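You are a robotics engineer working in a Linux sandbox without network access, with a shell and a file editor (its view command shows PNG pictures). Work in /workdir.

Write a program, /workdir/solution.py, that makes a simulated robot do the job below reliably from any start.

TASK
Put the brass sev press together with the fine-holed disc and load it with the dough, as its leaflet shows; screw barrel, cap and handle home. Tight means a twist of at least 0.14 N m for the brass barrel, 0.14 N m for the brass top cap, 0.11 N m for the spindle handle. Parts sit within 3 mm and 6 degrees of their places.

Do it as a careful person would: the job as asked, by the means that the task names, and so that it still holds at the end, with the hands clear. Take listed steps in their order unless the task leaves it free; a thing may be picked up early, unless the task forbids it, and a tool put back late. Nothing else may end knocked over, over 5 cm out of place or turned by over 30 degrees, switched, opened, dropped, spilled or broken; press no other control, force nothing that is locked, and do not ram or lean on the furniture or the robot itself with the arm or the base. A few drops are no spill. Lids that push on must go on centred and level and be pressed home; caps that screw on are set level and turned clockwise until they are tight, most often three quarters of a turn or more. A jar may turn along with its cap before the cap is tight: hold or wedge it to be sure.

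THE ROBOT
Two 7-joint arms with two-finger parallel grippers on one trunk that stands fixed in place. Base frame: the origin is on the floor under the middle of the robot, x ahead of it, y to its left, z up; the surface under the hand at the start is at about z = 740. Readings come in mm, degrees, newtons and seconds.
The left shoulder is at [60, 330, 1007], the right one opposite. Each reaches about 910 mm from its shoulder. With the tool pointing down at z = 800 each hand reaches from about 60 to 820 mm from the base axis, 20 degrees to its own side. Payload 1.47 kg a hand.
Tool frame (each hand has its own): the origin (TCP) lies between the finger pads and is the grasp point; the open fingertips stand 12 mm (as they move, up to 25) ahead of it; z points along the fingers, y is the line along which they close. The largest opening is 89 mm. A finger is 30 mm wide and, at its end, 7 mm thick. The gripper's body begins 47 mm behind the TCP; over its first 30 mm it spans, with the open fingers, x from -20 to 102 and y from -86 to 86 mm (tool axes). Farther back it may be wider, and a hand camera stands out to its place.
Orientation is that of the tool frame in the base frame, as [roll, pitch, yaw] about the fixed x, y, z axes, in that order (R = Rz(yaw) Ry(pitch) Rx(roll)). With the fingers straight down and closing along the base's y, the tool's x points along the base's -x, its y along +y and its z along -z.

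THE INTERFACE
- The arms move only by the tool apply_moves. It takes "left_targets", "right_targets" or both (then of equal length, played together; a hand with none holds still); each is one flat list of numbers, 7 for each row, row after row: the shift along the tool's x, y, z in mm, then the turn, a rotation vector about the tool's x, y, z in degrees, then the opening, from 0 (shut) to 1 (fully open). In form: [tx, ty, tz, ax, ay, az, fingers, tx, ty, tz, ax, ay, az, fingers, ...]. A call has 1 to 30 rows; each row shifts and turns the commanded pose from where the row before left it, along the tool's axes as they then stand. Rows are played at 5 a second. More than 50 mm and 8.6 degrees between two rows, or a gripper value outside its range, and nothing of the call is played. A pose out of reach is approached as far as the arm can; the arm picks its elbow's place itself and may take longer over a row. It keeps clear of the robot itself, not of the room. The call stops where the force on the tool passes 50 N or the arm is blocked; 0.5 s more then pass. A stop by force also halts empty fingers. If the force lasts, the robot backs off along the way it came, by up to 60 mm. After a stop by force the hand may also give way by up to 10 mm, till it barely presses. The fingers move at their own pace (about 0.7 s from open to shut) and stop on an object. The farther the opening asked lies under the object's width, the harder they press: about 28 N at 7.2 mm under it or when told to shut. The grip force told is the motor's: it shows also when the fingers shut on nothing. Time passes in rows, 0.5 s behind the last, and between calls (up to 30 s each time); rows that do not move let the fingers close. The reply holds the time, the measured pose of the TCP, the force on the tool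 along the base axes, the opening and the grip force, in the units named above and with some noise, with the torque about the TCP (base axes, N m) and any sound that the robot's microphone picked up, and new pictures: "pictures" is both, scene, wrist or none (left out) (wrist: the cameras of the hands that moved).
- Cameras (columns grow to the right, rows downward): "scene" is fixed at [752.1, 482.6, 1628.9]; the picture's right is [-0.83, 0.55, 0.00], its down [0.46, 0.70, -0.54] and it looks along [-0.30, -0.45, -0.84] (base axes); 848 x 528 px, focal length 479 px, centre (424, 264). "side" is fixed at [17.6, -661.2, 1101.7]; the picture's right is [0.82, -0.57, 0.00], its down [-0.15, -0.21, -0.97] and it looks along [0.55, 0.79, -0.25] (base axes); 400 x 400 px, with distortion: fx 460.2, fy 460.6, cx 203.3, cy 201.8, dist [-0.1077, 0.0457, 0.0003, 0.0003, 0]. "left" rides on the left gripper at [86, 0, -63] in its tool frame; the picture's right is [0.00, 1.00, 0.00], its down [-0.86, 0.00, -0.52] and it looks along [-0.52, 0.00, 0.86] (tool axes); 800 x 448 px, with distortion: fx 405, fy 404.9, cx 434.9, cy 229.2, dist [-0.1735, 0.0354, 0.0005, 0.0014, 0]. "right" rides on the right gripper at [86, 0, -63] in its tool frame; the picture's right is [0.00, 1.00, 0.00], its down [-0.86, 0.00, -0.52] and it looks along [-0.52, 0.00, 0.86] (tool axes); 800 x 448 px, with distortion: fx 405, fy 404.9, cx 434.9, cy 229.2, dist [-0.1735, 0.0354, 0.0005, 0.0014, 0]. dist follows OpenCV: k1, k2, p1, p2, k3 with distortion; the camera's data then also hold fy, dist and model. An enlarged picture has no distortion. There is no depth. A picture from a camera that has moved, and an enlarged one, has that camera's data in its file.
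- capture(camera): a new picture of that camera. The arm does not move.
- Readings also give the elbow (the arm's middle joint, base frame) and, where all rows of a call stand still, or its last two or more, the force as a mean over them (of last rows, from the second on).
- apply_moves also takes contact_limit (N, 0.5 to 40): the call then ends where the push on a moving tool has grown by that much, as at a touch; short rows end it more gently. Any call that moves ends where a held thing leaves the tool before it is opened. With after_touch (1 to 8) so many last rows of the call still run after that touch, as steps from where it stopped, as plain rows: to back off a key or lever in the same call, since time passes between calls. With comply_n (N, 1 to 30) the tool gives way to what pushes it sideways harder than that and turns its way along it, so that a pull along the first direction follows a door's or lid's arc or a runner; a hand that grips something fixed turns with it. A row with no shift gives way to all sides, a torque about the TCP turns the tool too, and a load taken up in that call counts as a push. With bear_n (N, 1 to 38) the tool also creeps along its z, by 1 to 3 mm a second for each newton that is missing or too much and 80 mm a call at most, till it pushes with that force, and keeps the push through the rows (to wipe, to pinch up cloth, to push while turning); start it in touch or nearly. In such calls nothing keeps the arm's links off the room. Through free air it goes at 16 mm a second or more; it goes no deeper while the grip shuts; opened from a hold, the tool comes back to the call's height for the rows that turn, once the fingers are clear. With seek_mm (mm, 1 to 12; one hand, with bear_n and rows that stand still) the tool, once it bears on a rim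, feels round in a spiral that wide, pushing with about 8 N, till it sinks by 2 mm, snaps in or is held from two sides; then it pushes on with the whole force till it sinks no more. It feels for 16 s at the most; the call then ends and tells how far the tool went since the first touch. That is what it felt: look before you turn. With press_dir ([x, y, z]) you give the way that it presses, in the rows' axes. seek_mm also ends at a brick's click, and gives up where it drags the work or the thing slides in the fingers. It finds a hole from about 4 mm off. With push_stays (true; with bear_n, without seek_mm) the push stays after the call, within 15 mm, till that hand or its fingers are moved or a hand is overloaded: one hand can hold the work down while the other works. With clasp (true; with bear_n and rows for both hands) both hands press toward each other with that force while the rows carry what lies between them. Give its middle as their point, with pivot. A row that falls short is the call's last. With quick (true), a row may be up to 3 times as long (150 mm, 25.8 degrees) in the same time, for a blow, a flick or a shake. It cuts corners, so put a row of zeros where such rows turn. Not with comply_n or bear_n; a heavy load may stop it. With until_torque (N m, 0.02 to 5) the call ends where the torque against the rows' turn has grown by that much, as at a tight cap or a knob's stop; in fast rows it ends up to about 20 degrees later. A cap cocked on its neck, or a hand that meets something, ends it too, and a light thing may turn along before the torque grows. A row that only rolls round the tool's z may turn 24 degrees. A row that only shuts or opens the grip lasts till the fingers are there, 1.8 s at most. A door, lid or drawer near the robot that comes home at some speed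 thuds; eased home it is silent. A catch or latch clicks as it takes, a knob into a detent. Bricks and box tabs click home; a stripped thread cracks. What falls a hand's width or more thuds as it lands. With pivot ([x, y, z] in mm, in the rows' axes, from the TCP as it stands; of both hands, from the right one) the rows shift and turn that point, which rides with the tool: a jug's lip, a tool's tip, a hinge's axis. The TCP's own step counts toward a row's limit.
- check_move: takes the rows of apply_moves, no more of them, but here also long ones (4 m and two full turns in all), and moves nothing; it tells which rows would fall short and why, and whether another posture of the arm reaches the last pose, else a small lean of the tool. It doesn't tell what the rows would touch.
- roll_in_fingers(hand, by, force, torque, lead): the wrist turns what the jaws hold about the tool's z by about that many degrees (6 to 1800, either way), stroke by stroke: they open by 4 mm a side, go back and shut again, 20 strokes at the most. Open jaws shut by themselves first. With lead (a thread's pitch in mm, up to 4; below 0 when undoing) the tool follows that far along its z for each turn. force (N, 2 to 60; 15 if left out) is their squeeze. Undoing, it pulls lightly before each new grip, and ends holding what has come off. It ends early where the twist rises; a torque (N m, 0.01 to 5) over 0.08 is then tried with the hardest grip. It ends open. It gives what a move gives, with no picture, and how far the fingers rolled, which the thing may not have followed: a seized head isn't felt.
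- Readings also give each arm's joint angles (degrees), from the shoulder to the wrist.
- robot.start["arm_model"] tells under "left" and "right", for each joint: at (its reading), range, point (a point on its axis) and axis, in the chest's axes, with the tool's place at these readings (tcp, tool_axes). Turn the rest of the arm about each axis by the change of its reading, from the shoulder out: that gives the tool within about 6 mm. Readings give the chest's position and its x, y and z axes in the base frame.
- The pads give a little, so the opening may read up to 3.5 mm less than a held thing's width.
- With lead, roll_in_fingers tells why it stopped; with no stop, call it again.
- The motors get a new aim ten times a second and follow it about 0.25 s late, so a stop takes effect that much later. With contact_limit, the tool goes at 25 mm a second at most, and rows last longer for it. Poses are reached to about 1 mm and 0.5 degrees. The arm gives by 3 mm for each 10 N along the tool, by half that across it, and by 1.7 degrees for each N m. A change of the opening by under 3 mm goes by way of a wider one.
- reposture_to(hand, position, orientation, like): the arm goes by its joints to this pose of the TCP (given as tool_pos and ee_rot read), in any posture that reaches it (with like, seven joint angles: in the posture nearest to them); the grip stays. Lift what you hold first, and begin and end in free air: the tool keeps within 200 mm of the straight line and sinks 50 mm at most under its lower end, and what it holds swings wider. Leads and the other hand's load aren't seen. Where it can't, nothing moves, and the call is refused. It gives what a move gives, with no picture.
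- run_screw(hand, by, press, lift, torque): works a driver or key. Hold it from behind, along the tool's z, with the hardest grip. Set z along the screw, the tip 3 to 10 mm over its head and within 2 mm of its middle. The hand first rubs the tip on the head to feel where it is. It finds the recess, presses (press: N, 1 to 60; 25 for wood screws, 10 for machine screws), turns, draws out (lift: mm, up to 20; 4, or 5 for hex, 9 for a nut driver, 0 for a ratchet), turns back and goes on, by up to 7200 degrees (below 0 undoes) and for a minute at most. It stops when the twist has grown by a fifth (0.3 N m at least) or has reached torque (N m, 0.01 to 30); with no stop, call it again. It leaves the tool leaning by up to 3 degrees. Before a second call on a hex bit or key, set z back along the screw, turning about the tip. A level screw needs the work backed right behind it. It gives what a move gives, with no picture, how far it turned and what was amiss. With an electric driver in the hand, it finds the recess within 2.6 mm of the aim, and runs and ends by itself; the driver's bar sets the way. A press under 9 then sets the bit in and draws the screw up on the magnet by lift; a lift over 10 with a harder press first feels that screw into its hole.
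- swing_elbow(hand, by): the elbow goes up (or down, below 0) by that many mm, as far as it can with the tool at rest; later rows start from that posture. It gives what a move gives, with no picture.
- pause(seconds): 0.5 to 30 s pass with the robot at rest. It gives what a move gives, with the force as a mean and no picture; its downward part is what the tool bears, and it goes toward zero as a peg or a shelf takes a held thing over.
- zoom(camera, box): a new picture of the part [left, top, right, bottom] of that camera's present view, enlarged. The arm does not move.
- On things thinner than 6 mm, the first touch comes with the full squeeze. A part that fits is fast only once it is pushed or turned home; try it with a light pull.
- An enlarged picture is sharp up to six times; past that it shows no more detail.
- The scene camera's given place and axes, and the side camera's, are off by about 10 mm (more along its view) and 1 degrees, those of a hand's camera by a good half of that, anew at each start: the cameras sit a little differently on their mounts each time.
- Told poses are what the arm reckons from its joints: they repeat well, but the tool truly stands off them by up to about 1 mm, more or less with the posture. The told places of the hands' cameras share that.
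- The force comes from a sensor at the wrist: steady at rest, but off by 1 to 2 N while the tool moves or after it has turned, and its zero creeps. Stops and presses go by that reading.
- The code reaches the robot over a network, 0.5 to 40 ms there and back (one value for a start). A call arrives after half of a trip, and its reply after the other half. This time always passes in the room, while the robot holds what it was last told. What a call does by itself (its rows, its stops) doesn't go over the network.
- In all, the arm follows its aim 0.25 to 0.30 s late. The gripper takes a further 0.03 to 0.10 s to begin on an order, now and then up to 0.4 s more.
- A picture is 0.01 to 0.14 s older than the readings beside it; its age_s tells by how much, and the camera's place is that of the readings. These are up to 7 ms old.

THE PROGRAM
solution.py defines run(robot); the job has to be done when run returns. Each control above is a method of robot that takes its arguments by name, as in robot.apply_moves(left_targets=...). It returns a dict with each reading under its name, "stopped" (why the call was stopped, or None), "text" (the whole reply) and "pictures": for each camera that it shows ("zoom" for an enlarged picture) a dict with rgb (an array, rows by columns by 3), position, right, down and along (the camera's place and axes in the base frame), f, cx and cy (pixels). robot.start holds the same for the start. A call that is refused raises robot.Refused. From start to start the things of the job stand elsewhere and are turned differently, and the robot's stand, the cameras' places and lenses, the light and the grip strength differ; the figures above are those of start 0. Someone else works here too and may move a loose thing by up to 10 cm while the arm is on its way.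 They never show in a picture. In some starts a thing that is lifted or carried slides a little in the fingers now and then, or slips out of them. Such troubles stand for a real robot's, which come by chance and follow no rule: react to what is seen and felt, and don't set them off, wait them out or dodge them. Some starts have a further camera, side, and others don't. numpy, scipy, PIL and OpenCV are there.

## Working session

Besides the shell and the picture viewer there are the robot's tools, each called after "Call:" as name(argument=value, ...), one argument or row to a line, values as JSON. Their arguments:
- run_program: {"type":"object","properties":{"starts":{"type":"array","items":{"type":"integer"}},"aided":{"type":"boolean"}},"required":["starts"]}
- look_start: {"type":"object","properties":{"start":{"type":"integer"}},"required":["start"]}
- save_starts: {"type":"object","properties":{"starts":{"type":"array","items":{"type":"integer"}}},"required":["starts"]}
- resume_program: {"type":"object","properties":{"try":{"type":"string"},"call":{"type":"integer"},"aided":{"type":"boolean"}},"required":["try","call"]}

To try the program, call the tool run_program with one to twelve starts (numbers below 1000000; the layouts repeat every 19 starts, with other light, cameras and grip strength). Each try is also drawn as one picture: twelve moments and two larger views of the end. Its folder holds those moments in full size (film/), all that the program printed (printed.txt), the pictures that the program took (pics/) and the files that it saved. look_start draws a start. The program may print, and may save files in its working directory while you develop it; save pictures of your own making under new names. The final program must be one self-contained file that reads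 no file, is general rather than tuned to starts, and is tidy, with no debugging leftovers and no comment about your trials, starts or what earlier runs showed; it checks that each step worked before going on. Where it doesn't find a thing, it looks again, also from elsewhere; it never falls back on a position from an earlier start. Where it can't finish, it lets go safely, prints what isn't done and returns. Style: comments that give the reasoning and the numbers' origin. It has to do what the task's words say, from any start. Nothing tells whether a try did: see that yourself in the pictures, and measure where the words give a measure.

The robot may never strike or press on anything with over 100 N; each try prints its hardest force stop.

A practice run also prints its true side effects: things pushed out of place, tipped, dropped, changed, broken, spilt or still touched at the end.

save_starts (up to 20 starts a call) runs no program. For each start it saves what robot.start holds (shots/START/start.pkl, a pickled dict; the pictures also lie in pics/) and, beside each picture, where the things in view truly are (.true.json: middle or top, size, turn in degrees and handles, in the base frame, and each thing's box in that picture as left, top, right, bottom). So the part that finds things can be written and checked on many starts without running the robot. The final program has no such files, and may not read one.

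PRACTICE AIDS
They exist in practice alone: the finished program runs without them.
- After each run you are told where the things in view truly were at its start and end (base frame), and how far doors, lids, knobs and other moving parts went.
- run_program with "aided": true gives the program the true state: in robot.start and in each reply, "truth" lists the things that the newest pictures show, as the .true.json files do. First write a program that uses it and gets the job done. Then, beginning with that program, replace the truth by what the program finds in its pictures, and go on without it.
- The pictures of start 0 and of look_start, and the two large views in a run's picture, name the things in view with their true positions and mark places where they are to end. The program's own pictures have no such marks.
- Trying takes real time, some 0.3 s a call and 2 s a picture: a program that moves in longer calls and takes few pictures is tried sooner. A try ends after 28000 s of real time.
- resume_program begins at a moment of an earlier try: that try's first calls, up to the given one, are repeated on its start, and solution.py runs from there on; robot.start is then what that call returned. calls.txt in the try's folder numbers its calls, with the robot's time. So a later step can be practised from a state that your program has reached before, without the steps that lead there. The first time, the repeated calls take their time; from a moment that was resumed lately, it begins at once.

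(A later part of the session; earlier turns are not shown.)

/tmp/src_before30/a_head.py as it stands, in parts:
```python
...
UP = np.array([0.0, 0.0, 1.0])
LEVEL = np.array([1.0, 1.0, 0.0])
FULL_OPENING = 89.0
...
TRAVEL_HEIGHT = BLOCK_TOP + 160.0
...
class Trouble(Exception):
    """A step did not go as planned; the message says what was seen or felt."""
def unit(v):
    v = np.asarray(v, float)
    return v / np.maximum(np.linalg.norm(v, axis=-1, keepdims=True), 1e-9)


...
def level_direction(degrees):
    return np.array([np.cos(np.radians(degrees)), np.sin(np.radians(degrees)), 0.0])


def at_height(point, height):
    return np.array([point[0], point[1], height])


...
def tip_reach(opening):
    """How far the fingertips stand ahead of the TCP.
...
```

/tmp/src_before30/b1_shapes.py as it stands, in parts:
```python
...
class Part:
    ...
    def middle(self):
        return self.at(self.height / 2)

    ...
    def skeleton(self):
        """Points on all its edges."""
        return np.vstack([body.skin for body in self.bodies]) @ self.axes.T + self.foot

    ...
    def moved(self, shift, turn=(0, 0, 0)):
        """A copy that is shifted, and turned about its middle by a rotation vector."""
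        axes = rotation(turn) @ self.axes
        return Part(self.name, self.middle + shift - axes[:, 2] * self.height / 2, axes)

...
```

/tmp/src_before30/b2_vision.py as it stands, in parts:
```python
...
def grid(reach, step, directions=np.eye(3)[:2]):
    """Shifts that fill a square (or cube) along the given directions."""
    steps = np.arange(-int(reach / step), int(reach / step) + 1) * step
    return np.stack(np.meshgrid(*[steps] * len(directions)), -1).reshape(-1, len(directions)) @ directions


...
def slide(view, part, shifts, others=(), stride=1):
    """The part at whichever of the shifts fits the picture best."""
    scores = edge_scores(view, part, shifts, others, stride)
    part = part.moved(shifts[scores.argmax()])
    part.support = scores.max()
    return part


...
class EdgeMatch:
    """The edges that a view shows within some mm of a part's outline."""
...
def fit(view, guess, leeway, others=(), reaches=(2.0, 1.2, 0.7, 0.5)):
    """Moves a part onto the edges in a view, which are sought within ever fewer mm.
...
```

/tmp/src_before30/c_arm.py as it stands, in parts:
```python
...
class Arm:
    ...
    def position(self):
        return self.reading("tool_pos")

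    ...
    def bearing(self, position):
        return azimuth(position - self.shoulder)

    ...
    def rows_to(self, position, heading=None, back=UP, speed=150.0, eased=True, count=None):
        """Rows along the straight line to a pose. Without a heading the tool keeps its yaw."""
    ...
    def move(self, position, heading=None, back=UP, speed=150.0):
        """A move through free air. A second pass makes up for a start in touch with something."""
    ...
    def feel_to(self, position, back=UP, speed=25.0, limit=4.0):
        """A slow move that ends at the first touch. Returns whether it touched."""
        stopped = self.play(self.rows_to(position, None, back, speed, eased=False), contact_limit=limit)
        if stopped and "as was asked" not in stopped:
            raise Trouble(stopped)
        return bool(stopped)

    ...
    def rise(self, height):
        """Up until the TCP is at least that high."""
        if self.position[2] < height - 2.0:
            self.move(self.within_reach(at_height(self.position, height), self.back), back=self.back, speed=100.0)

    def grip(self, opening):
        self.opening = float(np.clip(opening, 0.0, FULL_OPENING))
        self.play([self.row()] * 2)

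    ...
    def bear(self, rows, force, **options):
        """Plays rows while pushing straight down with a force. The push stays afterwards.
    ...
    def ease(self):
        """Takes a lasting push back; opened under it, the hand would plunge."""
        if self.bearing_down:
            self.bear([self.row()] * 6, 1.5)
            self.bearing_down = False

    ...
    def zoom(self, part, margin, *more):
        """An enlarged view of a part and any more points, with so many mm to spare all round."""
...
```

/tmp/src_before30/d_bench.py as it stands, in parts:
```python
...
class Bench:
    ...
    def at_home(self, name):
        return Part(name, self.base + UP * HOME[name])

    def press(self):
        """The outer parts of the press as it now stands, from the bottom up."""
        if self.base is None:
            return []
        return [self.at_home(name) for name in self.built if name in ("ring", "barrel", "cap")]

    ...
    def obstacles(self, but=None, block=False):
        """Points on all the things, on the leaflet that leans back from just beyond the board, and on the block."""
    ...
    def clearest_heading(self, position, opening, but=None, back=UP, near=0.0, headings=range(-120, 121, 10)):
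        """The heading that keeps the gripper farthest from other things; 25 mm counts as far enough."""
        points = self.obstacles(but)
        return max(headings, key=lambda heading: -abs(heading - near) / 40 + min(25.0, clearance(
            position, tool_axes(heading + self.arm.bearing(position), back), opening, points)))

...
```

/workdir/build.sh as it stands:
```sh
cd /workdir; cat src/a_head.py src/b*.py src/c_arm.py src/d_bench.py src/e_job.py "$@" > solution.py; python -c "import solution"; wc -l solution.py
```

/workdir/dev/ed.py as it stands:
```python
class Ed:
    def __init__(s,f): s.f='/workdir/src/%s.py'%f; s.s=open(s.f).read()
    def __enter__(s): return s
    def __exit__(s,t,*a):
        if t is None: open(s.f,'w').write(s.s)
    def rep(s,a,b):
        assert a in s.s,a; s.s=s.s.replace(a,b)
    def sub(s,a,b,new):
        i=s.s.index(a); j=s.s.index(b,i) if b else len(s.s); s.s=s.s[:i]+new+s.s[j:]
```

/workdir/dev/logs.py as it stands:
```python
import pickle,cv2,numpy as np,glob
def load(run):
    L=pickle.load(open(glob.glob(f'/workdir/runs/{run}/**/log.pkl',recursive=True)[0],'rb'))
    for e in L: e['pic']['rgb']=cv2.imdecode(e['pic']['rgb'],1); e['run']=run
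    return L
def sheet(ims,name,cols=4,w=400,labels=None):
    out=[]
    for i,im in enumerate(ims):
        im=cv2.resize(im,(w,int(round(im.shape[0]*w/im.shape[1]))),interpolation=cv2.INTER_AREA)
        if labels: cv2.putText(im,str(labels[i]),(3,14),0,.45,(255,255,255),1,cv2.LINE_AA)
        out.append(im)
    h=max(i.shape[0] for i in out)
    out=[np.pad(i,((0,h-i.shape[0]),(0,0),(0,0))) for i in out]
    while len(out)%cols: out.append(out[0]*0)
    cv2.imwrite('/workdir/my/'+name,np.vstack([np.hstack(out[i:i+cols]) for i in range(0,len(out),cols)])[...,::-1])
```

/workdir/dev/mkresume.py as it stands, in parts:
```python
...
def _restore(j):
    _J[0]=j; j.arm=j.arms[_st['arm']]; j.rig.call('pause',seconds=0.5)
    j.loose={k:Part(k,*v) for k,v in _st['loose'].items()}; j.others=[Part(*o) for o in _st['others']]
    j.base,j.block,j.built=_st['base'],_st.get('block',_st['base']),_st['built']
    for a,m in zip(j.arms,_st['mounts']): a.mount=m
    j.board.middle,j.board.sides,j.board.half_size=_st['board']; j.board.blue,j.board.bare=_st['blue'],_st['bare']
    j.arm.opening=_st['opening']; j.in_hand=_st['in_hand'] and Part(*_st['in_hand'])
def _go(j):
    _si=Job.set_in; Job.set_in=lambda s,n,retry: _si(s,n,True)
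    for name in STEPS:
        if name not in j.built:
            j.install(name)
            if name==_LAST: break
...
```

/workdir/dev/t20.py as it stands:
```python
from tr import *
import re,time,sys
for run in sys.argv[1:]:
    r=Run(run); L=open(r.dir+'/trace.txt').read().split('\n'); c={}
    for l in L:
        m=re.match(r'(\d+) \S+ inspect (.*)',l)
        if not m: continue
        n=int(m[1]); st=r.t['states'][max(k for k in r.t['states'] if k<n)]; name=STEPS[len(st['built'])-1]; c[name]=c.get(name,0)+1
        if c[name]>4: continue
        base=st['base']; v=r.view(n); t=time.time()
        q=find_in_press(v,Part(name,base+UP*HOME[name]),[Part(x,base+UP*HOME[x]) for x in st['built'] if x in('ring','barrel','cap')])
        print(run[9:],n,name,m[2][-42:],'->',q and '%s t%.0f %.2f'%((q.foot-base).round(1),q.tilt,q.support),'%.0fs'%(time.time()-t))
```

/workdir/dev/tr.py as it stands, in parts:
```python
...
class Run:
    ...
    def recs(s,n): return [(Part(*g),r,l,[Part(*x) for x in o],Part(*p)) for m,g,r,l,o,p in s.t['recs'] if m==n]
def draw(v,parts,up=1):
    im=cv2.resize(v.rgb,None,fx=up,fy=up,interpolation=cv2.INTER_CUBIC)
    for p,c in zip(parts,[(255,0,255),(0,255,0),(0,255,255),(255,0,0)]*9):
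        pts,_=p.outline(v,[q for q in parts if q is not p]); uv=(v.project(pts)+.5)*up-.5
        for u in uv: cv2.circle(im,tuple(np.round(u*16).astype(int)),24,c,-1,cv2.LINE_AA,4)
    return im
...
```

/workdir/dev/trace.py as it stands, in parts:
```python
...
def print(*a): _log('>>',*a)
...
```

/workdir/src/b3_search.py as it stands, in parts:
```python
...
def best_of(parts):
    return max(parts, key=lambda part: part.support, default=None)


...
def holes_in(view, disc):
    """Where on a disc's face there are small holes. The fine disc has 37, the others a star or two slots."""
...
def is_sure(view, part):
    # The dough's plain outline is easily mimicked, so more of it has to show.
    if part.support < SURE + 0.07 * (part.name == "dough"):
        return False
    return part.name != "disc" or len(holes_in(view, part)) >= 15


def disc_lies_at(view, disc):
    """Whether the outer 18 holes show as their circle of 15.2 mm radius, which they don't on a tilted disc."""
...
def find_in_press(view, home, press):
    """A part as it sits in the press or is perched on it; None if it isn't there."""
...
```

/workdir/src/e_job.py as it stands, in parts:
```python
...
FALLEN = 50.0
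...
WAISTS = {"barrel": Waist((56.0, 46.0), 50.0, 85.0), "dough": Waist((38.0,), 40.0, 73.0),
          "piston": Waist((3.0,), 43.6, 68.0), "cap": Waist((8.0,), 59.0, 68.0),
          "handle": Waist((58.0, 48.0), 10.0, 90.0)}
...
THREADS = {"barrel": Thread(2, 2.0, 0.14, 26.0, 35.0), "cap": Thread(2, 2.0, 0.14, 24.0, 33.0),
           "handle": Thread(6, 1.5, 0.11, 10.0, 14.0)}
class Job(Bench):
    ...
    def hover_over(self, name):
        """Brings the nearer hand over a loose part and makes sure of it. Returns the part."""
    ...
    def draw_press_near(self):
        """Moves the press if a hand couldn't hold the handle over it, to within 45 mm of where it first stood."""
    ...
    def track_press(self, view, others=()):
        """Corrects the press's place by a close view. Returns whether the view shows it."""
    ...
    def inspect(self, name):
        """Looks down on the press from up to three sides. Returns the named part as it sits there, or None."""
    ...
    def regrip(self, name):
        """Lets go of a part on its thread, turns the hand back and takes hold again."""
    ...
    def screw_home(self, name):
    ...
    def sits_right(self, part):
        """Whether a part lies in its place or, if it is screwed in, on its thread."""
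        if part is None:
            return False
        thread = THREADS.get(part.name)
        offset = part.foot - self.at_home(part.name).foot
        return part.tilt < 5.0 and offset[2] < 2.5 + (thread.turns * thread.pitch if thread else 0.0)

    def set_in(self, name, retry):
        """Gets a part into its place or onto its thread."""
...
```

View /workdir/my/s.png

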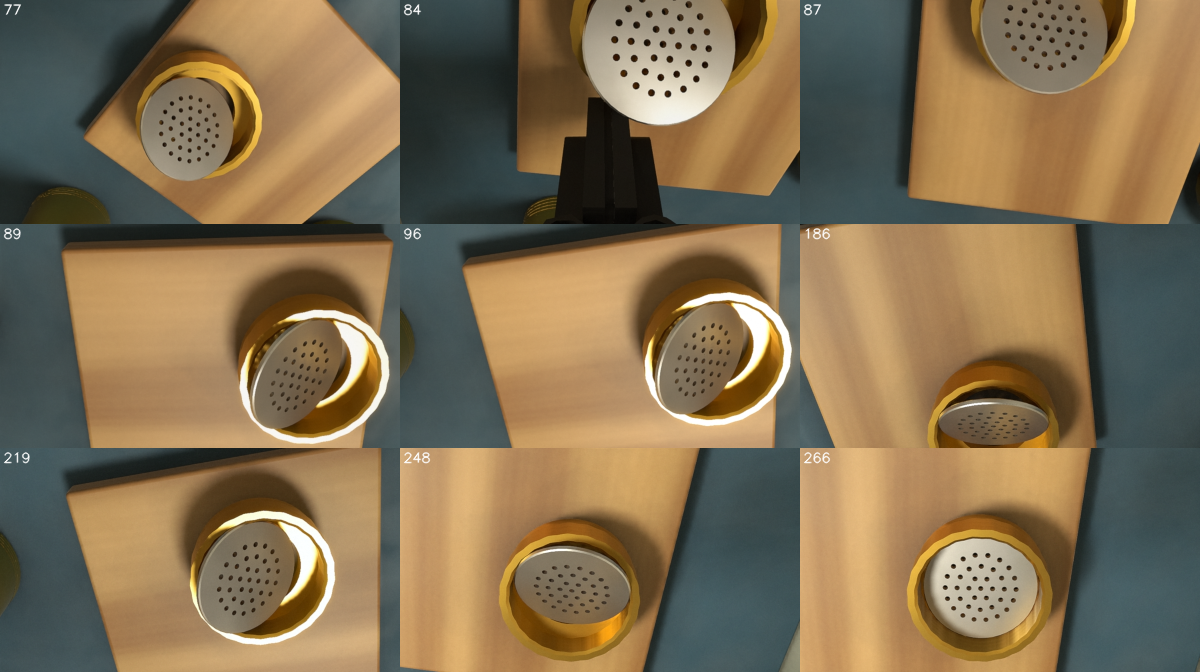

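```bash
cd /workdir && grep -hE "Trouble|slip|left the" runs/*/trace.txt runs/*/printed.txt -H 2>/dev/null | grep -v "test drop" | grep -iE "slip|left the|in the fingers|leaves|lost" | cut -c1-170 | head -40; ls runs | wc -l; ls runs | tr '\n' ' '
```

```text
runs/020_start1/trace.txt:207 313s >> Trying the piston again: stopped in row 11 (right hand): the held thing left the tool; the commanded pose is now the measured one
runs/028_start108/trace.txt:182 253s >> Trouble with the piston: stopped in row 7 (right hand): the held thing left the tool; the commanded pose is now the measured one.
runs/028_start99/trace.txt:183 278s >> Trouble with the piston: stopped in row 13 (right hand): the held thing left the tool; the commanded pose is now the measured one.
runs/005_start0/printed.txt:STOP t 24.6 [520.6, 180.2, 896.3] [-179.9, 0.0, -149.9] F [-0.2, 0.0, 0.3] M [0.0, -0.01, 0.05] w 0.0 22.3 j7 -134.1 stopped in row 15 (left h
runs/005_start0/printed.txt:lift t 24.6 [520.6, 180.2, 896.3] [-179.9, 0.0, -149.9] F [-0.2, 0.0, 0.3] M [0.0, -0.01, 0.05] w 0.0 22.3 j7 -134.1 stopped in row 15 (left h
runs/008_start15/printed.txt:STOP t 44.4 [516.4, -14.0, 873.9] [179.3, -0.9, -171.2] F [0.3, 0.1, -0.3] M [-0.04, 0.05, 0.04] w 64.5 0.1 j7 -133.4 stopped in row 1 (left 
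runs/008_start15/printed.txt:STOP t 59.3 [516.9, -8.6, 872.6] [178.8, -0.8, -171.1] F [-0.1, -0.1, -0.4] M [-0.01, -0.01, 0.02] w 63.9 0.0 j7 -131.2 stopped in row 1 (lef
runs/008_start15/printed.txt:STOP t 73.9 [518.3, -10.0, 871.4] [179.0, -0.7, -171.1] F [0.1, 0.2, -0.1] M [-0.04, 0.01, 0.04] w 67.2 0.1 j7 -128.5 stopped in row 1 (left 
runs/008_start15/printed.txt:STOP t 88.9 [521.3, -17.2, 903.9] [179.5, -0.4, 47.1] F [-0.2, -0.2, 1.8] M [0.04, -0.05, -0.03] w 69.6 0.1 j7 79.7 stopped in row 3 (left ha
runs/008_start15/printed.txt:STOP t 305.4 [572.7, -285.8, 947.0] [-178.8, 1.5, -133.6] F [-1.1, 1.5, 10.6] M [-0.07, 0.08, 0.0] w 9.9 22.8 j7 -174.7 stopped in row 4 (rig
runs/008_start8/printed.txt:STOP t 60.0 [468.7, 98.3, 877.2] [179.2, -0.4, -163.0] F [0.0, 0.2, 0.0] M [-0.02, 0.01, 0.0] w 63.7 0.1 j7 -141.4 stopped in row 1 (left hand
runs/008_start8/printed.txt:STOP t 74.3 [467.5, 103.3, 874.8] [179.1, -0.7, -163.2] F [0.1, 0.2, 0.1] M [-0.02, 0.02, 0.0] w 78.3 0.1 j7 -140.4 stopped in row 1 (left han
runs/009_start8/printed.txt:STOP t 138.3 [588.6, -54.7, 881.8] [178.5, 1.0, 157.1] F [-0.4, -1.7, 4.8] M [-0.07, 0.04, 0.0] w 43.2 0.7 j7 -136.3 stopped in row 1 (right h
runs/015_start0/printed.txt:STOP stopped in row 8 (left hand): the held thing left the tool; the commanded pose is now the measured one
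runs/015_start7/printed.txt:TROUBLE stopped in row 4 (left hand): the held thing left the tool; the commanded pose is now the measured one
runs/016_start12/printed.txt:STOP stopped in row 2 (left hand): the held thing left the tool; the commanded pose is now the measured one
59
002_start13 003_start0 004_start0 005_start0 006_start0 007_start0 008_start15 008_start8 009_start8 010_start8 011_start8 012_start0 012_start3 013_start3 014_start3 015_start0 015_start12 015_start16 015_start24 015_start3 015_start7 016_start12 016_start16 016_start24 016_start28 016_start3 016_start33 016_start36 016_start40 017_start24 018_start24 019_start24 020_start1 020_start2 020_start5 020_start6 021_start2 022_start3 022_start8 023_start8 024_start8 025_start8 026_start8 027_start8 028_start102 028_start104 028_start105 028_start106 028_start107 028_start108 028_start95 028_start99 029_start102 029_start109 029_start110 029_start111 029_start112 029_start113 030_start109 
```

```bash
cd /workdir && for r in 015_start0 015_start7 016_start12; do echo == $r; grep -B4 -m1 "left the tool" runs/$r/printed.txt | cut -c1-140; done; echo; grep -B3 -m1 "left the tool" runs/005_start0/printed.txt | cut -c1-120;  for r in 020_start1 028_start108 028_start99; do echo == $r; grep -B4 -A2 -m1 "left the tool" runs/$r/trace.txt | cut -c1-120; done
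```

```text
== 015_start0
  lifted [0.21, -0.08, 0.03] 1
  above [-0.17, 0.3, -0.57] 1 [-0.1, 0.3, 0.43]
after ('fine', [433.0, 91.0, 773.0], -171.0, 0) ('ring', [433.0, 91.0, 775.0], -90.0, 0) 111.6
grip barrel 49.9 27.7 [-0.1, 0.0, -0.12] 128.0
STOP stopped in row 8 (left hand): the held thing left the tool; the commanded pose is now the measured one
== 015_start7
  above [0.09, 0.28, -0.57] 1 [-0.2, 0.2, 0.43]
after ('fine', [501.0, -12.0, 773.0], -91.0, 0) ('ring', [501.0, -11.0, 775.0], -130.0, 0) 118.9
grip barrel 49.5 21.1 [-0.3, -0.1, -0.12] 136.4
  lifted [-0.41, 0.03, -0.22] 0
TROUBLE stopped in row 4 (left hand): the held thing left the tool; the commanded pose is now the measured one
== 016_start12
in False [515.4, 128.0, 894.4]
after ('dough', [514.0, 129.0, 804.0], 142.0, 0) ('ring', [515.0, 128.0, 775.0], 15.0, 0) 240.5
grip piston 13.6 27.6 [-0.7, 0.1, -0.06] 256.3
  lifted [0.08, -1.09, 65.33] 0
STOP stopped in row 2 (left hand): the held thing left the tool; the commanded pose is now the measured one

STOP t 24.6 [520.6, 180.2, 896.3] [-179.9, 0.0, -149.9] F [-0.2, 0.0, 0.3] M [0.0, -0.01, 0.05] w 0.0 22.3 j7 -134.1 sto
== 020_start1
197 295s   rec piston[485.2,-275.3,748.9] t0 s0.95 e[-0.8,0.6,-0.9]
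201 304s   rec piston[485.3,-275.1,750.0] t0 s0.95 e[-0.6,0.9,0.2]
205 308s close_on right 13.60 [-0.1,0.3,41.6] w-36
205 308s -- bring_to_press
207 313s >> Trying the piston again: stopped in row 11 (right hand): the held thing left the tool; the commanded pose is
209 315s -- install piston
211 316s inspect None
== 028_start108
172 239s move r [339.0,-188.0,924.0] lean0 h59 elbow1256 [76, -40, -44, 149, -30, 65, -33]
174 245s   rec piston[339.7,-188.0,750.4] t0 s0.93 e[-0.3,-0.9,0.6]
181 251s close_on right 13.70 [-0.4,0.6,41.3] w37
181 251s -- bring_to_press
182 253s >> Trouble with the piston: stopped in row 7 (right hand): the held thing left the tool; the commanded pose is 
184 255s move r [339.0,-188.0,937.0] lean1 h59 elbow1252 [75, -41, -43, 148, -29, 67, -33]
185 258s move r [452.0,71.0,938.0] lean0 h59 elbow1251 [89, 28, -52, 96, 23, 68, -74]
== 028_start99
177 269s   rec piston[283.5,-179.2,750.8] t1 s0.95 e[-0.4,-0.2,1.0]
181 273s close_on right 14.10 [-0.5,0.3,41.9] w-38
181 273s -- bring_to_press
182 275s move r [284.0,-180.0,925.0] lean0 h-39 elbow1267 [32, -39, 2, 158, 2, 62, 38]
183 278s >> Trouble with the piston: stopped in row 13 (right hand): the held thing left the tool; the commanded pose is
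185 281s move r [461.0,130.0,956.0] lean0 h-50 elbow1239 [40, 29, 12, 81, -6, 71, 54]
186 282s move r [425.0,144.0,939.0] lean0 h-50 elbow1246 [42, 27, 14, 86, -7, 68, 55]
```

```bash
cd /workdir/dev && cat > e31.py <<'EOF'
from ed import Ed
with Ed('b3_search') as e:
    e.sub('def disc_lies_at','def own_evidence','''def find_disc_in_ring(view, home):
    """The disc in the ring, or None. It is told by its holes; its outline is lost among its reflections."""
    # Only when it lies flat do the outer 18 holes show as their circle of 15.2 mm radius.
    holes = holes_in(view, home)
    off_circle = np.abs(np.linalg.norm(holes - grid(2.0, 0.2)[:, None, :2], axis=2) - 15.2)
    if len(holes) >= 25 and (off_circle < 0.35).sum(1).max() >= 15:
        return home
    # When it leans on the rim, its middle is 9 mm higher.
    disc = home.moved(UP * 9.0)
    for _ in range(3):
        holes = holes_in(view, disc)
        if len(holes) < 10:
            return None
        disc = disc.moved([*holes.mean(0), 0.0])
    return disc


''')
    e.rep('''        # Its outline is lost among its reflections in the ring's wall.
        if disc_lies_at(view, home):
            return home
    else:
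        part = fit(view, slide(view, home, grid(4.0, 0.75), press), np.repeat([2.0, 1.0], 3), press)
        if is_sure(view, part):
            return part
''','''        return find_disc_in_ring(view, home)
    part = fit(view, slide(view, home, grid(4.0, 0.75), press), np.repeat([2.0, 1.0], 3), press)
    if is_sure(view, part):
        return part
''')
with Ed('e_job') as e:
    e.sub('    def inspect(','    def regrip(','''    def inspect(self, name):
        """Looks down on the press from up to three sides. Returns the named part as it sits there, or None."""
        arm, home, mouth = self.arm, self.at_home(name), self.press()[-1].top
        place = at_height(mouth, max(TRAVEL_HEIGHT, mouth[2] + max(70.0, home.height + 25.0)))
        arm.rise(place[2])
        arm.opening = FULL_OPENING
        heading, part = np.clip(arm.heading, -120.0, 120.0), None
        for _ in range(3):
            # With the camera nearly overhead it sees down into the barrel.
            aside = level_direction(heading + arm.bearing(place)) * (45.0 if name in ("dough", "piston") else 0.0)
            arm.move(place - aside, heading)
            view = arm.zoom(self.press()[-1], 12.0, mouth + UP * home.height * 0.8 + grid(30.0, 30.0))
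            part = find_in_press(view, home, self.press()) or part
            if self.sits_right(part):
                break
            heading = (heading + 200.0) % 240.0 - 120.0
        return part

    def nudge(self, part):
        """Helps a flat part that leans in the press's mouth to fall in, with the shut fingertips."""
        arm, mouth = self.arm, self.press()[-1].top
        offset = (part.middle - mouth) * LEVEL
        start = mouth + unit(offset) * (19.0 if part.name == "disc" else 26.0) + UP * (tip_reach(0.0) + 0.8)
        arm.opening = 0.0
        arm.move(at_height(start, arm.position[2]), self.clearest_heading(start, 0.0, "press", near=arm.heading))
        arm.feel_to(start + UP * 12.0)
        arm.feel_to(start, speed=6.0, limit=2.5)
        if part.name == "disc":
            # Pressed level on the rim, its low edge comes out of the ring's hole, and it slides to the middle.
            arm.bear(arm.rows_to(arm.position - offset - unit(offset), speed=5.0, eased=False), 3.0)
        else:
            # The piston turns over like a butterfly valve when its top edge is pushed across.
            arm.feel_to(arm.position - unit(offset) * 31.0, speed=12.0)
        arm.ease()
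        arm.rise(start[2] + 50.0)
        arm.grip(FULL_OPENING)
        self.track_press(arm.zoom(self.press()[-1], 12.0))

''')
    e.rep('''        for _ in range(2):
            if part and not self.sits_right(part) and (name == "disc" or name == "piston" and part.tilt > FALLEN):
                self.nudge(part)
                part = self.inspect(name)
''','''        if part and not self.sits_right(part) and (name == "disc" or name == "piston" and part.tilt > FALLEN):
            self.nudge(part)
            part = self.inspect(name)
            if not self.sits_right(part):
                raise Trouble(f"the {name} doesn't lie flat after a nudge")
''')
EOF
python e31.py && python t20.py 029_start109 029_start110 029_start113 2>&1 | cut -c1-130 | tail -50; cd ..; sh build.sh dev/trace.py dev/resume.py
```

```text
109 77 disc None -> [ 0.7  6.2 17. ] t0 0.00 0s
109 158 disc None -> [ 0.8  4.8 17. ] t0 0.00 0s
109 232 disc 68.0,17.7,781.6] t16 s1.00 e[2.1,0.6,-0.7] -> [ 1.7  6.  17. ] t0 0.00 0s
109 249 disc 66.7,18.0,781.2] t14 s1.00 e[0.6,0.9,-1.1] -> [ 0.9  6.2 17. ] t0 0.00 0s
110 77 disc None -> [-1.1 -4.8 17. ] t0 0.00 0s
110 154 disc 8,-23.0,781.0] t18 s1.00 e[-0.3,-1.8,-1.2] -> [ 0.3 -5.6 17. ] t0 0.00 0s
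110 170 disc None -> [ 0.  -4.3 17. ] t0 0.00 0s
110 188 disc None -> [ 0.1 -4.  17. ] t0 0.00 0s
113 91 disc None -> [-6.1  1.9 17. ] t0 0.00 0s
113 142 disc 63.3,47.0,783.0] t17 s1.00 e[-1.5,0.1,0.7] -> [-6.4  6.1 17. ] t0 0.00 0s
113 162 disc 3.2,46.3,782.9] t16 s1.00 e[-1.7,-0.8,0.6] -> [-5.8  6.  17. ] t0 0.00 0s
113 176 disc .0,46.8,781.9] t15 s0.99 e[-1.9,-0.4,-0.3] -> [-5.4  5.9 17. ] t0 0.00 0s
1822 solution.py
```

Call:
resume_program(
  try="029_start109",
  call=73,
  aided=true,
)

```text
start 109: the program ran to its end; ended at 157 s after 23 calls; force stops 0; side effects: none; picture: runs/031_start109/film.png
truly, at the start (base frame, mm): brass foot ring middle [465.0, 11.0, 775.0], turned -76.0 degrees; fine-holed disc middle [423.0, 250.0, 763.0], turned -90.0 degrees; gram dough roll middle [574.0, -94.0, 780.0], turned -76.0 degrees; brass piston middle [284.0, -260.0, 762.0], turned 100.0 degrees; brass barrel middle [471.0, 124.0, 797.0], turned -16.0 degrees; brass top cap middle [329.0, 36.0, 763.0], turned -19.0 degrees; spindle handle middle [478.0, -260.0, 802.0], turned -90.0 degrees; slotted disc middle [379.0, 159.0, 763.0], turned -90.0 degrees; star disc middle [333.0, 249.0, 763.0], turned -90.0 degrees; blue board middle [405.0, -1.0, 760.0], turned -90.0 degrees; sev press leaflet middle [779.0, 110.0, 873.0], turned -87.0 degrees; saffron napkin middle [483.0, -512.0, 760.0], its own corners [[573.0, -437.0, 741.0], [464.0, -467.0, 741.0], [414.0, -500.0, 741.0], [534.0, -579.0, 744.0]], 23% lying open
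truly, at the end (base frame, mm): brass foot ring middle [465.0, 9.0, 775.0], turned -77.0 degrees; fine-holed disc middle [465.0, 9.0, 773.0], turned -117.0 degrees; gram dough roll middle [574.0, -94.0, 780.0], turned -76.0 degrees; brass piston middle [284.0, -260.0, 762.0], turned 100.0 degrees; brass barrel middle [471.0, 124.0, 797.0], turned -16.0 degrees; brass top cap middle [329.0, 36.0, 763.0], turned -19.0 degrees; spindle handle middle [478.0, -260.0, 802.0], turned -90.0 degrees; star disc middle [333.0, 249.0, 763.0], turned -90.0 degrees; saffron napkin middle [483.0, -512.0, 760.0], its own corners [[573.0, -437.0, 741.0], [464.0, -467.0, 741.0], [414.0, -500.0, 741.0], [534.0, -579.0, 744.0]], 23% lying open; slotted disc middle [379.0, 159.0, 763.0], turned -90.0 degrees
```

```bash
cd /workdir && grep -vE "  rec |move" runs/031_start109/trace.txt | cut -c1-130 | head -20
```

```text
74 114s -- install disc
81 127s inspect disc[467.0,16.5,781.2] t0 s0.00 e[1.0,-0.5,-1.1]
92 145s inspect disc[465.6,8.2,772.2] t0 s0.00 e[0.6,-0.8,-0.1]
96 157s >> Not done: barrel, dough, piston, cap, handle.
96 157s >> cpu 1
```

```bash
cd /workdir && python dev/mkresume.py 020_start1 208 piston && python - <<'EOF'
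import pickle
t=pickle.load(open('/workdir/runs/020_start1/trace.pkl','rb')); print(t['states'][205].keys())
EOF
sed -i "s/j.board.blue,j.board.bare=_st\['blue'\],_st\['bare'\]/j.board.blue,j.board.bare=_st.get('blue',j.board.blue),_st.get('bare',j.board.bare)/" dev/resume.py dev/mkresume.py; sed -i "s/^def _go(j):/def _go(j):\n    j.free_hand(False)/" dev/resume.py dev/mkresume.py; sh build.sh dev/trace.py dev/resume.py
```

```text
state of call 205
dict_keys(['loose', 'others', 'base', 'built', 'mounts', 'arm', 'board', 'opening', 'in_hand'])
1823 solution.py
```

Call:
resume_program(
  try="020_start1",
  call=208,
  aided=true,
)

```text
start 1: the program ran to its end; ended at 685 s after 134 calls; force stops 0; side effects: none; picture: runs/032_start1/film.png
truly, at the start (base frame, mm): brass foot ring middle [554.0, 25.0, 775.0], turned 151.0 degrees; fine-holed disc middle [532.0, 258.0, 763.0], turned -90.0 degrees; gram dough roll middle [564.0, 129.0, 780.0], turned 11.0 degrees; brass piston middle [486.0, -276.0, 762.0], turned -144.0 degrees; brass barrel middle [648.0, 137.0, 797.0], turned 168.0 degrees; brass top cap middle [693.0, -109.0, 760.0], turned -47.0 degrees; spindle handle middle [583.0, -252.0, 802.0], turned -90.0 degrees; star disc middle [442.0, 257.0, 763.0], turned -90.0 degrees; slotted disc middle [487.0, 168.0, 763.0], turned -90.0 degrees; blue board middle [512.0, 8.0, 760.0], turned -90.0 degrees; sev press leaflet middle [828.0, 226.0, 873.0], turned -99.0 degrees
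truly, at the end (base frame, mm): brass foot ring middle [552.0, 28.0, 775.0], turned 148.0 degrees; fine-holed disc middle [553.0, 28.0, 773.0], turned -56.0 degrees; gram dough roll middle [552.0, 28.0, 804.0], turned 6.0 degrees; brass piston middle [547.0, 33.0, 847.0], turned -116.0 degrees; brass barrel middle [552.0, 28.0, 822.0], turned 161.0 degrees; brass top cap middle [693.0, -109.0, 760.0], turned -47.0 degrees; spindle handle middle [583.0, -252.0, 802.0], turned -90.0 degrees; star disc middle [442.0, 257.0, 763.0], turned -90.0 degrees; slotted disc middle [487.0, 168.0, 763.0], turned -90.0 degrees; saffron napkin middle [583.0, -512.0, 760.0], its own corners [[673.0, -438.0, 741.0], [564.0, -467.0, 741.0], [514.0, -500.0, 741.0], [633.0, -579.0, 744.0]], 23% lying open
```

```bash
cd /workdir && grep -vE "  rec |move" runs/032_start1/trace.txt | cut -c1-130 | head -20
```

```text
211 317s -- install piston
217 335s inspect piston[553.0,27.0,852.7] t131 s0.89 e[-1.3,0.7,-2.3]
230 373s inspect piston[553.5,27.1,853.1] t131 s0.86 e[-0.8,0.8,-1.8]
230 373s >> Trouble with the piston: the piston doesn't lie flat after a nudge.
238 400s inspect piston[554.1,27.0,853.5] t132 s0.94 e[-0.1,0.5,-1.6]
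252 432s inspect piston[548.0,-16.9,837.2] t118 s0.71 e[1.9,-39.1,-15.6]
252 432s >> Trouble with the piston: the piston doesn't lie flat after a nudge.
260 459s inspect piston[552.5,27.6,852.7] t131 s0.90 e[-0.7,0.4,-2.3]
273 495s inspect piston[553.3,28.0,852.9] t131 s0.94 e[0.0,0.8,-2.0]
273 495s >> Trouble with the piston: the piston doesn't lie flat after a nudge.
281 518s inspect piston[550.7,-16.1,838.8] t118 s0.69 e[4.7,-38.4,-13.9]
294 554s inspect piston[553.2,28.4,852.8] t131 s0.94 e[-1.1,0.9,-2.2]
294 554s >> Trouble with the piston: the piston doesn't lie flat after a nudge.
302 578s inspect piston[553.4,28.7,853.4] t131 s0.94 e[-1.0,1.2,-1.6]
315 611s inspect piston[552.4,27.8,849.9] t133 s0.97 e[-1.8,0.1,-5.5]
315 611s >> Trouble with the piston: the piston doesn't lie flat after a nudge.
323 638s inspect piston[552.3,27.9,850.2] t133 s0.96 e[-1.9,0.2,-5.0]
336 672s inspect piston[553.7,28.8,852.6] t131 s0.95 e[-0.7,1.2,-2.4]
336 672s >> Trouble with the piston: the piston doesn't lie flat after a nudge.
338 678s >> Stopped: the piston could not be put in.
```

```bash
cd /workdir/dev && python -c "
from tr import *
r=Run('032_start1')
ns=[n for n in r.V if 210<n<232]
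print(ns)
ims=[]
for n in ns[:3]+[252]:
    v=r.view(n); R=r.recs(n); p=max([x[4] for x in R],key=lambda p:EdgeMatch(v,p,.5).support) if R else None
    ims.append(draw(v,[p] if p else []))
    if p: print(n,p.foot,p.tilt,p.skeleton()[:,2].max(),p.bottom,p.middle)
print(r.t['states'][211]['base'])
sheet(ims,'s.png',2,600,[str(n) for n in ns])
"; grep -E "^(21[89]|22[0-5]) " ../runs/032_start1/trace.txt | cut -c1-100
```

```text
[213, 215, 217, 224, 226, 228, 230]
213 [553.5   27.4  852.93] 130.02652603392315 869.615763332019 832.311578605235 [546.12  33.12 845.08]
215 [555.16  32.04 873.48] 140.0986425137049 887.4588641773089 850.8456497808619 [548.53  27.88 864.12]
217 [551.04  29.7  870.93] 179.2712309749063 871.2043590078434 846.4515058750576 [551.17  29.61 858.73]
252 [551.33  33.47 883.22] 175.5546571653743 884.9068887631844 858.4183156176531 [550.55  32.94 871.05]
[552.72  27.94 764.21]
218 343s move r [530.0,42.0,938.0] lean0 h80 elbow1245 [44, 27, -7, 86, 3, 68, -82]
222 350s move r [536.0,39.0,943.0] lean0 h81 elbow1244 [44, 27, -8, 85, 4, 68, -83]
225 354s move r [572.0,-12.0,938.0] lean0 h81 elbow1242 [40, 28, -10, 85, 5, 68, -84]
```

View /workdir/my/s.png

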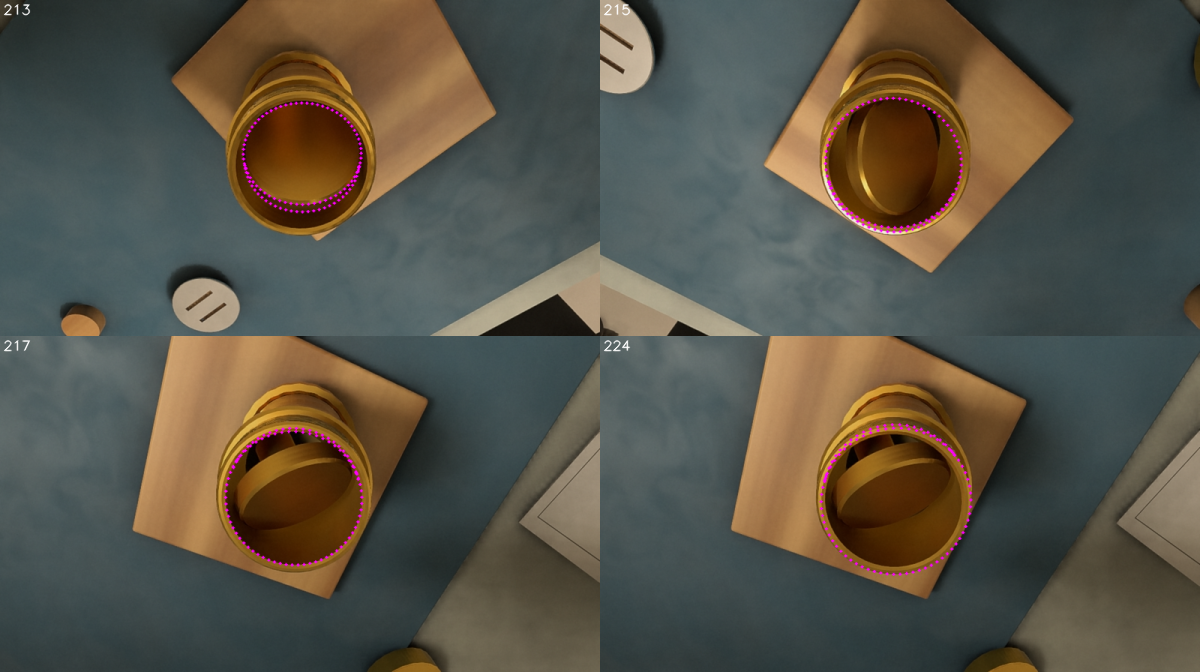

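```bash
cd /workdir/dev && cat > e32.py <<'EOF'
from ed import Ed
with Ed('e_job') as e:
    e.rep('''        heading, part = np.clip(arm.heading, -120.0, 120.0), None
''','''        heading, sightings = np.clip(arm.heading, -120.0, 120.0), []
''')
    e.rep('''            part = find_in_press(view, home, self.press()) or part
            if self.sits_right(part):
                break
            heading = (heading + 200.0) % 240.0 - 120.0
        return part
''','''            sightings.append(find_in_press(view, home, self.press()))
            if self.sits_right(sightings[-1]):
                return sightings[-1]
            heading = (heading + 200.0) % 240.0 - 120.0
        return best_of(filter(None, sightings))
''')
    e.sub('    def nudge(','    def regrip(','''    def nudge(self, disc):
        """Helps a disc that leans on the ring's rim to fall in, with the shut fingertips."""
        arm, mouth = self.arm, self.press()[-1].top
        offset = (disc.middle - mouth) * LEVEL
        start = mouth + unit(offset) * 19.0 + UP * (tip_reach(0.0) + 0.8)
        arm.opening = 0.0
        arm.move(at_height(start, arm.position[2]), self.clearest_heading(start, 0.0, "press", near=arm.heading))
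        arm.feel_to(start + UP * 12.0)
        arm.feel_to(start, speed=6.0, limit=2.5)
        # Pressed level on the rim, its low edge comes out of the ring's hole, and it slides to the middle.
        arm.bear(arm.rows_to(arm.position - offset - unit(offset), speed=5.0, eased=False), 3.0)
        arm.ease()
        arm.rise(start[2] + 50.0)
        arm.grip(FULL_OPENING)
        self.track_press(arm.zoom(self.press()[-1], 12.0))

''')
    e.sub('''        # The fingers can't get round the disc there''','''        if part:
            self.loose[name] = part''','''        if name == "disc" and part and not self.sits_right(part):
            self.nudge(part)
            return
''')
    e.rep('''        if name not in THREADS and not self.sits_right(self.inspect(name)):
            raise Trouble(f"the {name} isn't seen to lie in its place")
''','')
    e.rep('''                    self.screw_home(name)
            except''','''                    self.screw_home(name)
                elif not self.sits_right(self.inspect(name)):
                    raise Trouble(f"the {name} isn't seen to lie in its place")
            except''')
    e.rep('''        self.draw_press_near()
        part = self.hover_over(name)
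''','''        self.draw_press_near()
        part = self.hover_over(name)
''')
    e.rep('''        waist, points, choices = WAISTS[part.name], self.obstacles(part.name, block=True), []
''','''        if np.linalg.norm((part.middle - self.base) * LEVEL) < self.at_home("ring").radius:
            raise Trouble(f"the {part.name} has tipped over in the press, where the fingers can't get round it")
        waist, points, choices = WAISTS[part.name], self.obstacles(part.name, block=True), []
''')
    e.sub('''        for attempt in range(6):
            seated''','''                seated = True''','''        troubles = Counter()
        # Trying on is of no use once the same trouble has come three times.
        while troubles.total() < 7 and 3 not in troubles.values():
            seated = False
            try:
                self.set_in(name, retry=bool(troubles))
''')
    e.rep('''                print(f"Trouble with the {name}: {trouble}.")
''','''                print(f"Trouble with the {name}: {trouble}.")
                troubles[str(trouble)] += 1
''')
    e.rep('troubles.total()','sum(troubles.values())')
with Ed('a_head') as e:
    e.rep('from collections import namedtuple','from collections import Counter, namedtuple')
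EOF
python e32.py; cd ..; python dev/mkresume.py 029_start111 232 dough; sh build.sh dev/trace.py dev/resume.py
```

```text
state of call 229
1821 solution.py
```

Call:
resume_program(
  try="029_start111",
  call=232,
  aided=true,
)

```text
start 111: the program ran to its end; ended at 505 s after 39 calls; force stops 0; side effects: none; picture: runs/033_start111/film.png
truly, at the start (base frame, mm): brass foot ring middle [597.0, 48.0, 775.0], turned -135.0 degrees; fine-holed disc middle [585.0, 323.0, 763.0], turned -91.0 degrees; gram dough roll middle [400.0, -149.0, 780.0], turned 165.0 degrees; brass piston middle [602.0, -110.0, 762.0], turned 123.0 degrees; brass barrel middle [616.0, 184.0, 797.0], turned -34.0 degrees; brass top cap middle [385.0, 0.0, 761.0], turned 98.0 degrees; spindle handle middle [630.0, -187.0, 802.0], turned -91.0 degrees; slotted disc middle [539.0, 234.0, 763.0], turned -91.0 degrees; star disc middle [495.0, 324.0, 763.0], turned -91.0 degrees; blue board middle [563.0, 74.0, 760.0], turned -91.0 degrees
truly, at the end (base frame, mm): brass foot ring middle [594.0, 49.0, 775.0], turned -129.0 degrees; fine-holed disc middle [595.0, 49.0, 773.0], turned -92.0 degrees; gram dough roll middle [594.0, 51.0, 804.0], turned 169.0 degrees; brass piston middle [602.0, -111.0, 762.0], turned 123.0 degrees; brass barrel middle [594.0, 49.0, 822.0], turned -151.0 degrees; brass top cap middle [385.0, 0.0, 761.0], turned 98.0 degrees; spindle handle middle [630.0, -187.0, 802.0], turned -91.0 degrees; star disc middle [495.0, 324.0, 763.0], turned -91.0 degrees; slotted disc middle [539.0, 234.0, 763.0], turned -91.0 degrees; saffron napkin middle [633.0, -412.0, 760.0], its own corners [[723.0, -337.0, 741.0], [614.0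, -367.0, 741.0], [564.0, -400.0, 741.0], [684.0, -479.0, 744.0]], 23% lying open
```

```bash
cd /workdir && grep -vE "  rec |move" runs/033_start111/trace.txt | cut -c1-130 | head -20;  python dev/mkresume.py 029_start112 185 piston; sh build.sh dev/trace.py dev/resume.py
```

```text
235 433s -- install dough
241 454s inspect dough[599.7,60.1,863.7] t44 s0.94 e[-1.0,1.7,1.2]
244 467s reposture (-0.80 -35.40 2.80 137.90 1.20 77.40 88.70) [-0.1,-0.6,0.0] None
258 483s close_on left 38.70 [-0.3,1.3,72.9] w70
258 483s -- bring_to_press
261 486s measure_fit True [-0.6,1.1,72.7] ring[594.6,48.2,765.1] t0 s0.00 e[0.6,-0.8,1.1]
263 492s lower_into True [594.2,51.1,894.8] 47.23
267 495s inspect dough[595.3,50.9,774.7] t1 s0.89 e[0.7,-0.2,0.7]
271 505s reposture (2.30 -33.90 -15.30 135.60 -8.80 77.60 98.80) [-0.2,0.0,0.5] None
271 505s >> Not done: piston, cap, handle.
271 505s >> cpu 16
state of call 182
1821 solution.py
```

Call:
resume_program(
  try="029_start112",
  call=185,
  aided=true,
)

```text
start 112: the program ran to its end; ended at 333 s after 41 calls; force stops 0; side effects: none; picture: runs/034_start112/film.png
truly, at the start (base frame, mm): brass foot ring middle [458.0, 177.0, 775.0], turned -56.0 degrees; fine-holed disc middle [434.0, 409.0, 763.0], turned -90.0 degrees; gram dough roll middle [310.0, 296.0, 780.0], turned -51.0 degrees; brass piston middle [258.0, 82.0, 762.0], turned -137.0 degrees; brass barrel middle [553.0, 134.0, 797.0], turned 24.0 degrees; brass top cap middle [380.0, -172.0, 760.0], turned 73.0 degrees; spindle handle middle [484.0, -100.0, 802.0], turned -90.0 degrees; slotted disc middle [389.0, 319.0, 763.0], turned -90.0 degrees; star disc middle [344.0, 409.0, 763.0], turned -90.0 degrees; blue board middle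 [414.0, 159.0, 760.0], turned -90.0 degrees; saffron napkin middle [483.0, -362.0, 760.0], its own corners [[573.0, -288.0, 741.0], [464.0, -317.0, 741.0], [414.0, -350.0, 741.0], [533.0, -429.0, 744.0]], 23% lying open
truly, at the end (base frame, mm): brass foot ring middle [435.0, 144.0, 775.0], turned -54.0 degrees; fine-holed disc middle [436.0, 144.0, 773.0], turned -113.0 degrees; gram dough roll middle [435.0, 142.0, 804.0], turned -40.0 degrees; brass piston middle [435.0, 145.0, 847.0], turned -130.0 degrees; brass barrel middle [435.0, 144.0, 822.0], turned 30.0 degrees; brass top cap middle [380.0, -172.0, 760.0], turned 73.0 degrees; spindle handle middle [484.0, -100.0, 802.0], turned -90.0 degrees; star disc middle [344.0, 409.0, 763.0], turned -90.0 degrees; slotted disc middle [389.0, 319.0, 763.0], turned -90.0 degrees; saffron napkin middle [483.0, -362.0, 760.0], its own corners [[573.0, -288.0, 741.0], [464.0, -317.0, 741.0], [414.0, -350.0, 741.0], [533.0, -429.0, 744.0]], 23% lying open; blue board middle [414.0, 159.0, 760.0], turned -90.0 degrees
```

```bash
cd /workdir && grep -vE "  rec |move" runs/034_start112/trace.txt | cut -c1-130 | head -20
```

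```text
188 274s -- install piston
194 293s inspect piston[449.3,163.6,869.6] t0 s0.99 e[0.3,0.7,-0.2]
202 308s close_on left 14.00 [0.2,0.3,41.4] w59
202 308s -- bring_to_press
205 310s measure_fit True [0.1,0.3,40.8] ring[435.6,144.3,764.5] t0 s0.00 e[0.6,0.3,0.5]
208 313s lower_into False [435.6,144.4,923.6] 14.37
209 313s measure_fit True [0.3,-0.1,40.6] ring[435.6,144.4,764.5] t0 s0.00 e[0.6,0.4,0.5]
212 317s lower_into False [435.1,144.5,923.7] 14.11
213 317s measure_fit True [1.2,-0.1,40.6] ring[435.6,144.4,764.5] t0 s0.00 e[0.6,0.4,0.5]
218 323s lower_into True [435.8,144.2,895.5] 14.10
222 326s inspect piston[435.5,144.7,833.9] t0 s0.91 e[0.5,-0.3,-0.9]
226 333s >> Not done: cap, handle.
226 333s >> cpu 13
```

```bash
cd /workdir && sh build.sh dev/trace.py; cat end.sh
```

```text
1793 solution.py
# last truth of the parts in each try of a run
for d in /workdir/runs/$1_*; do echo $(basename $d) $(grep -E ">> (The press|Not done)" $d/trace.txt); done
```

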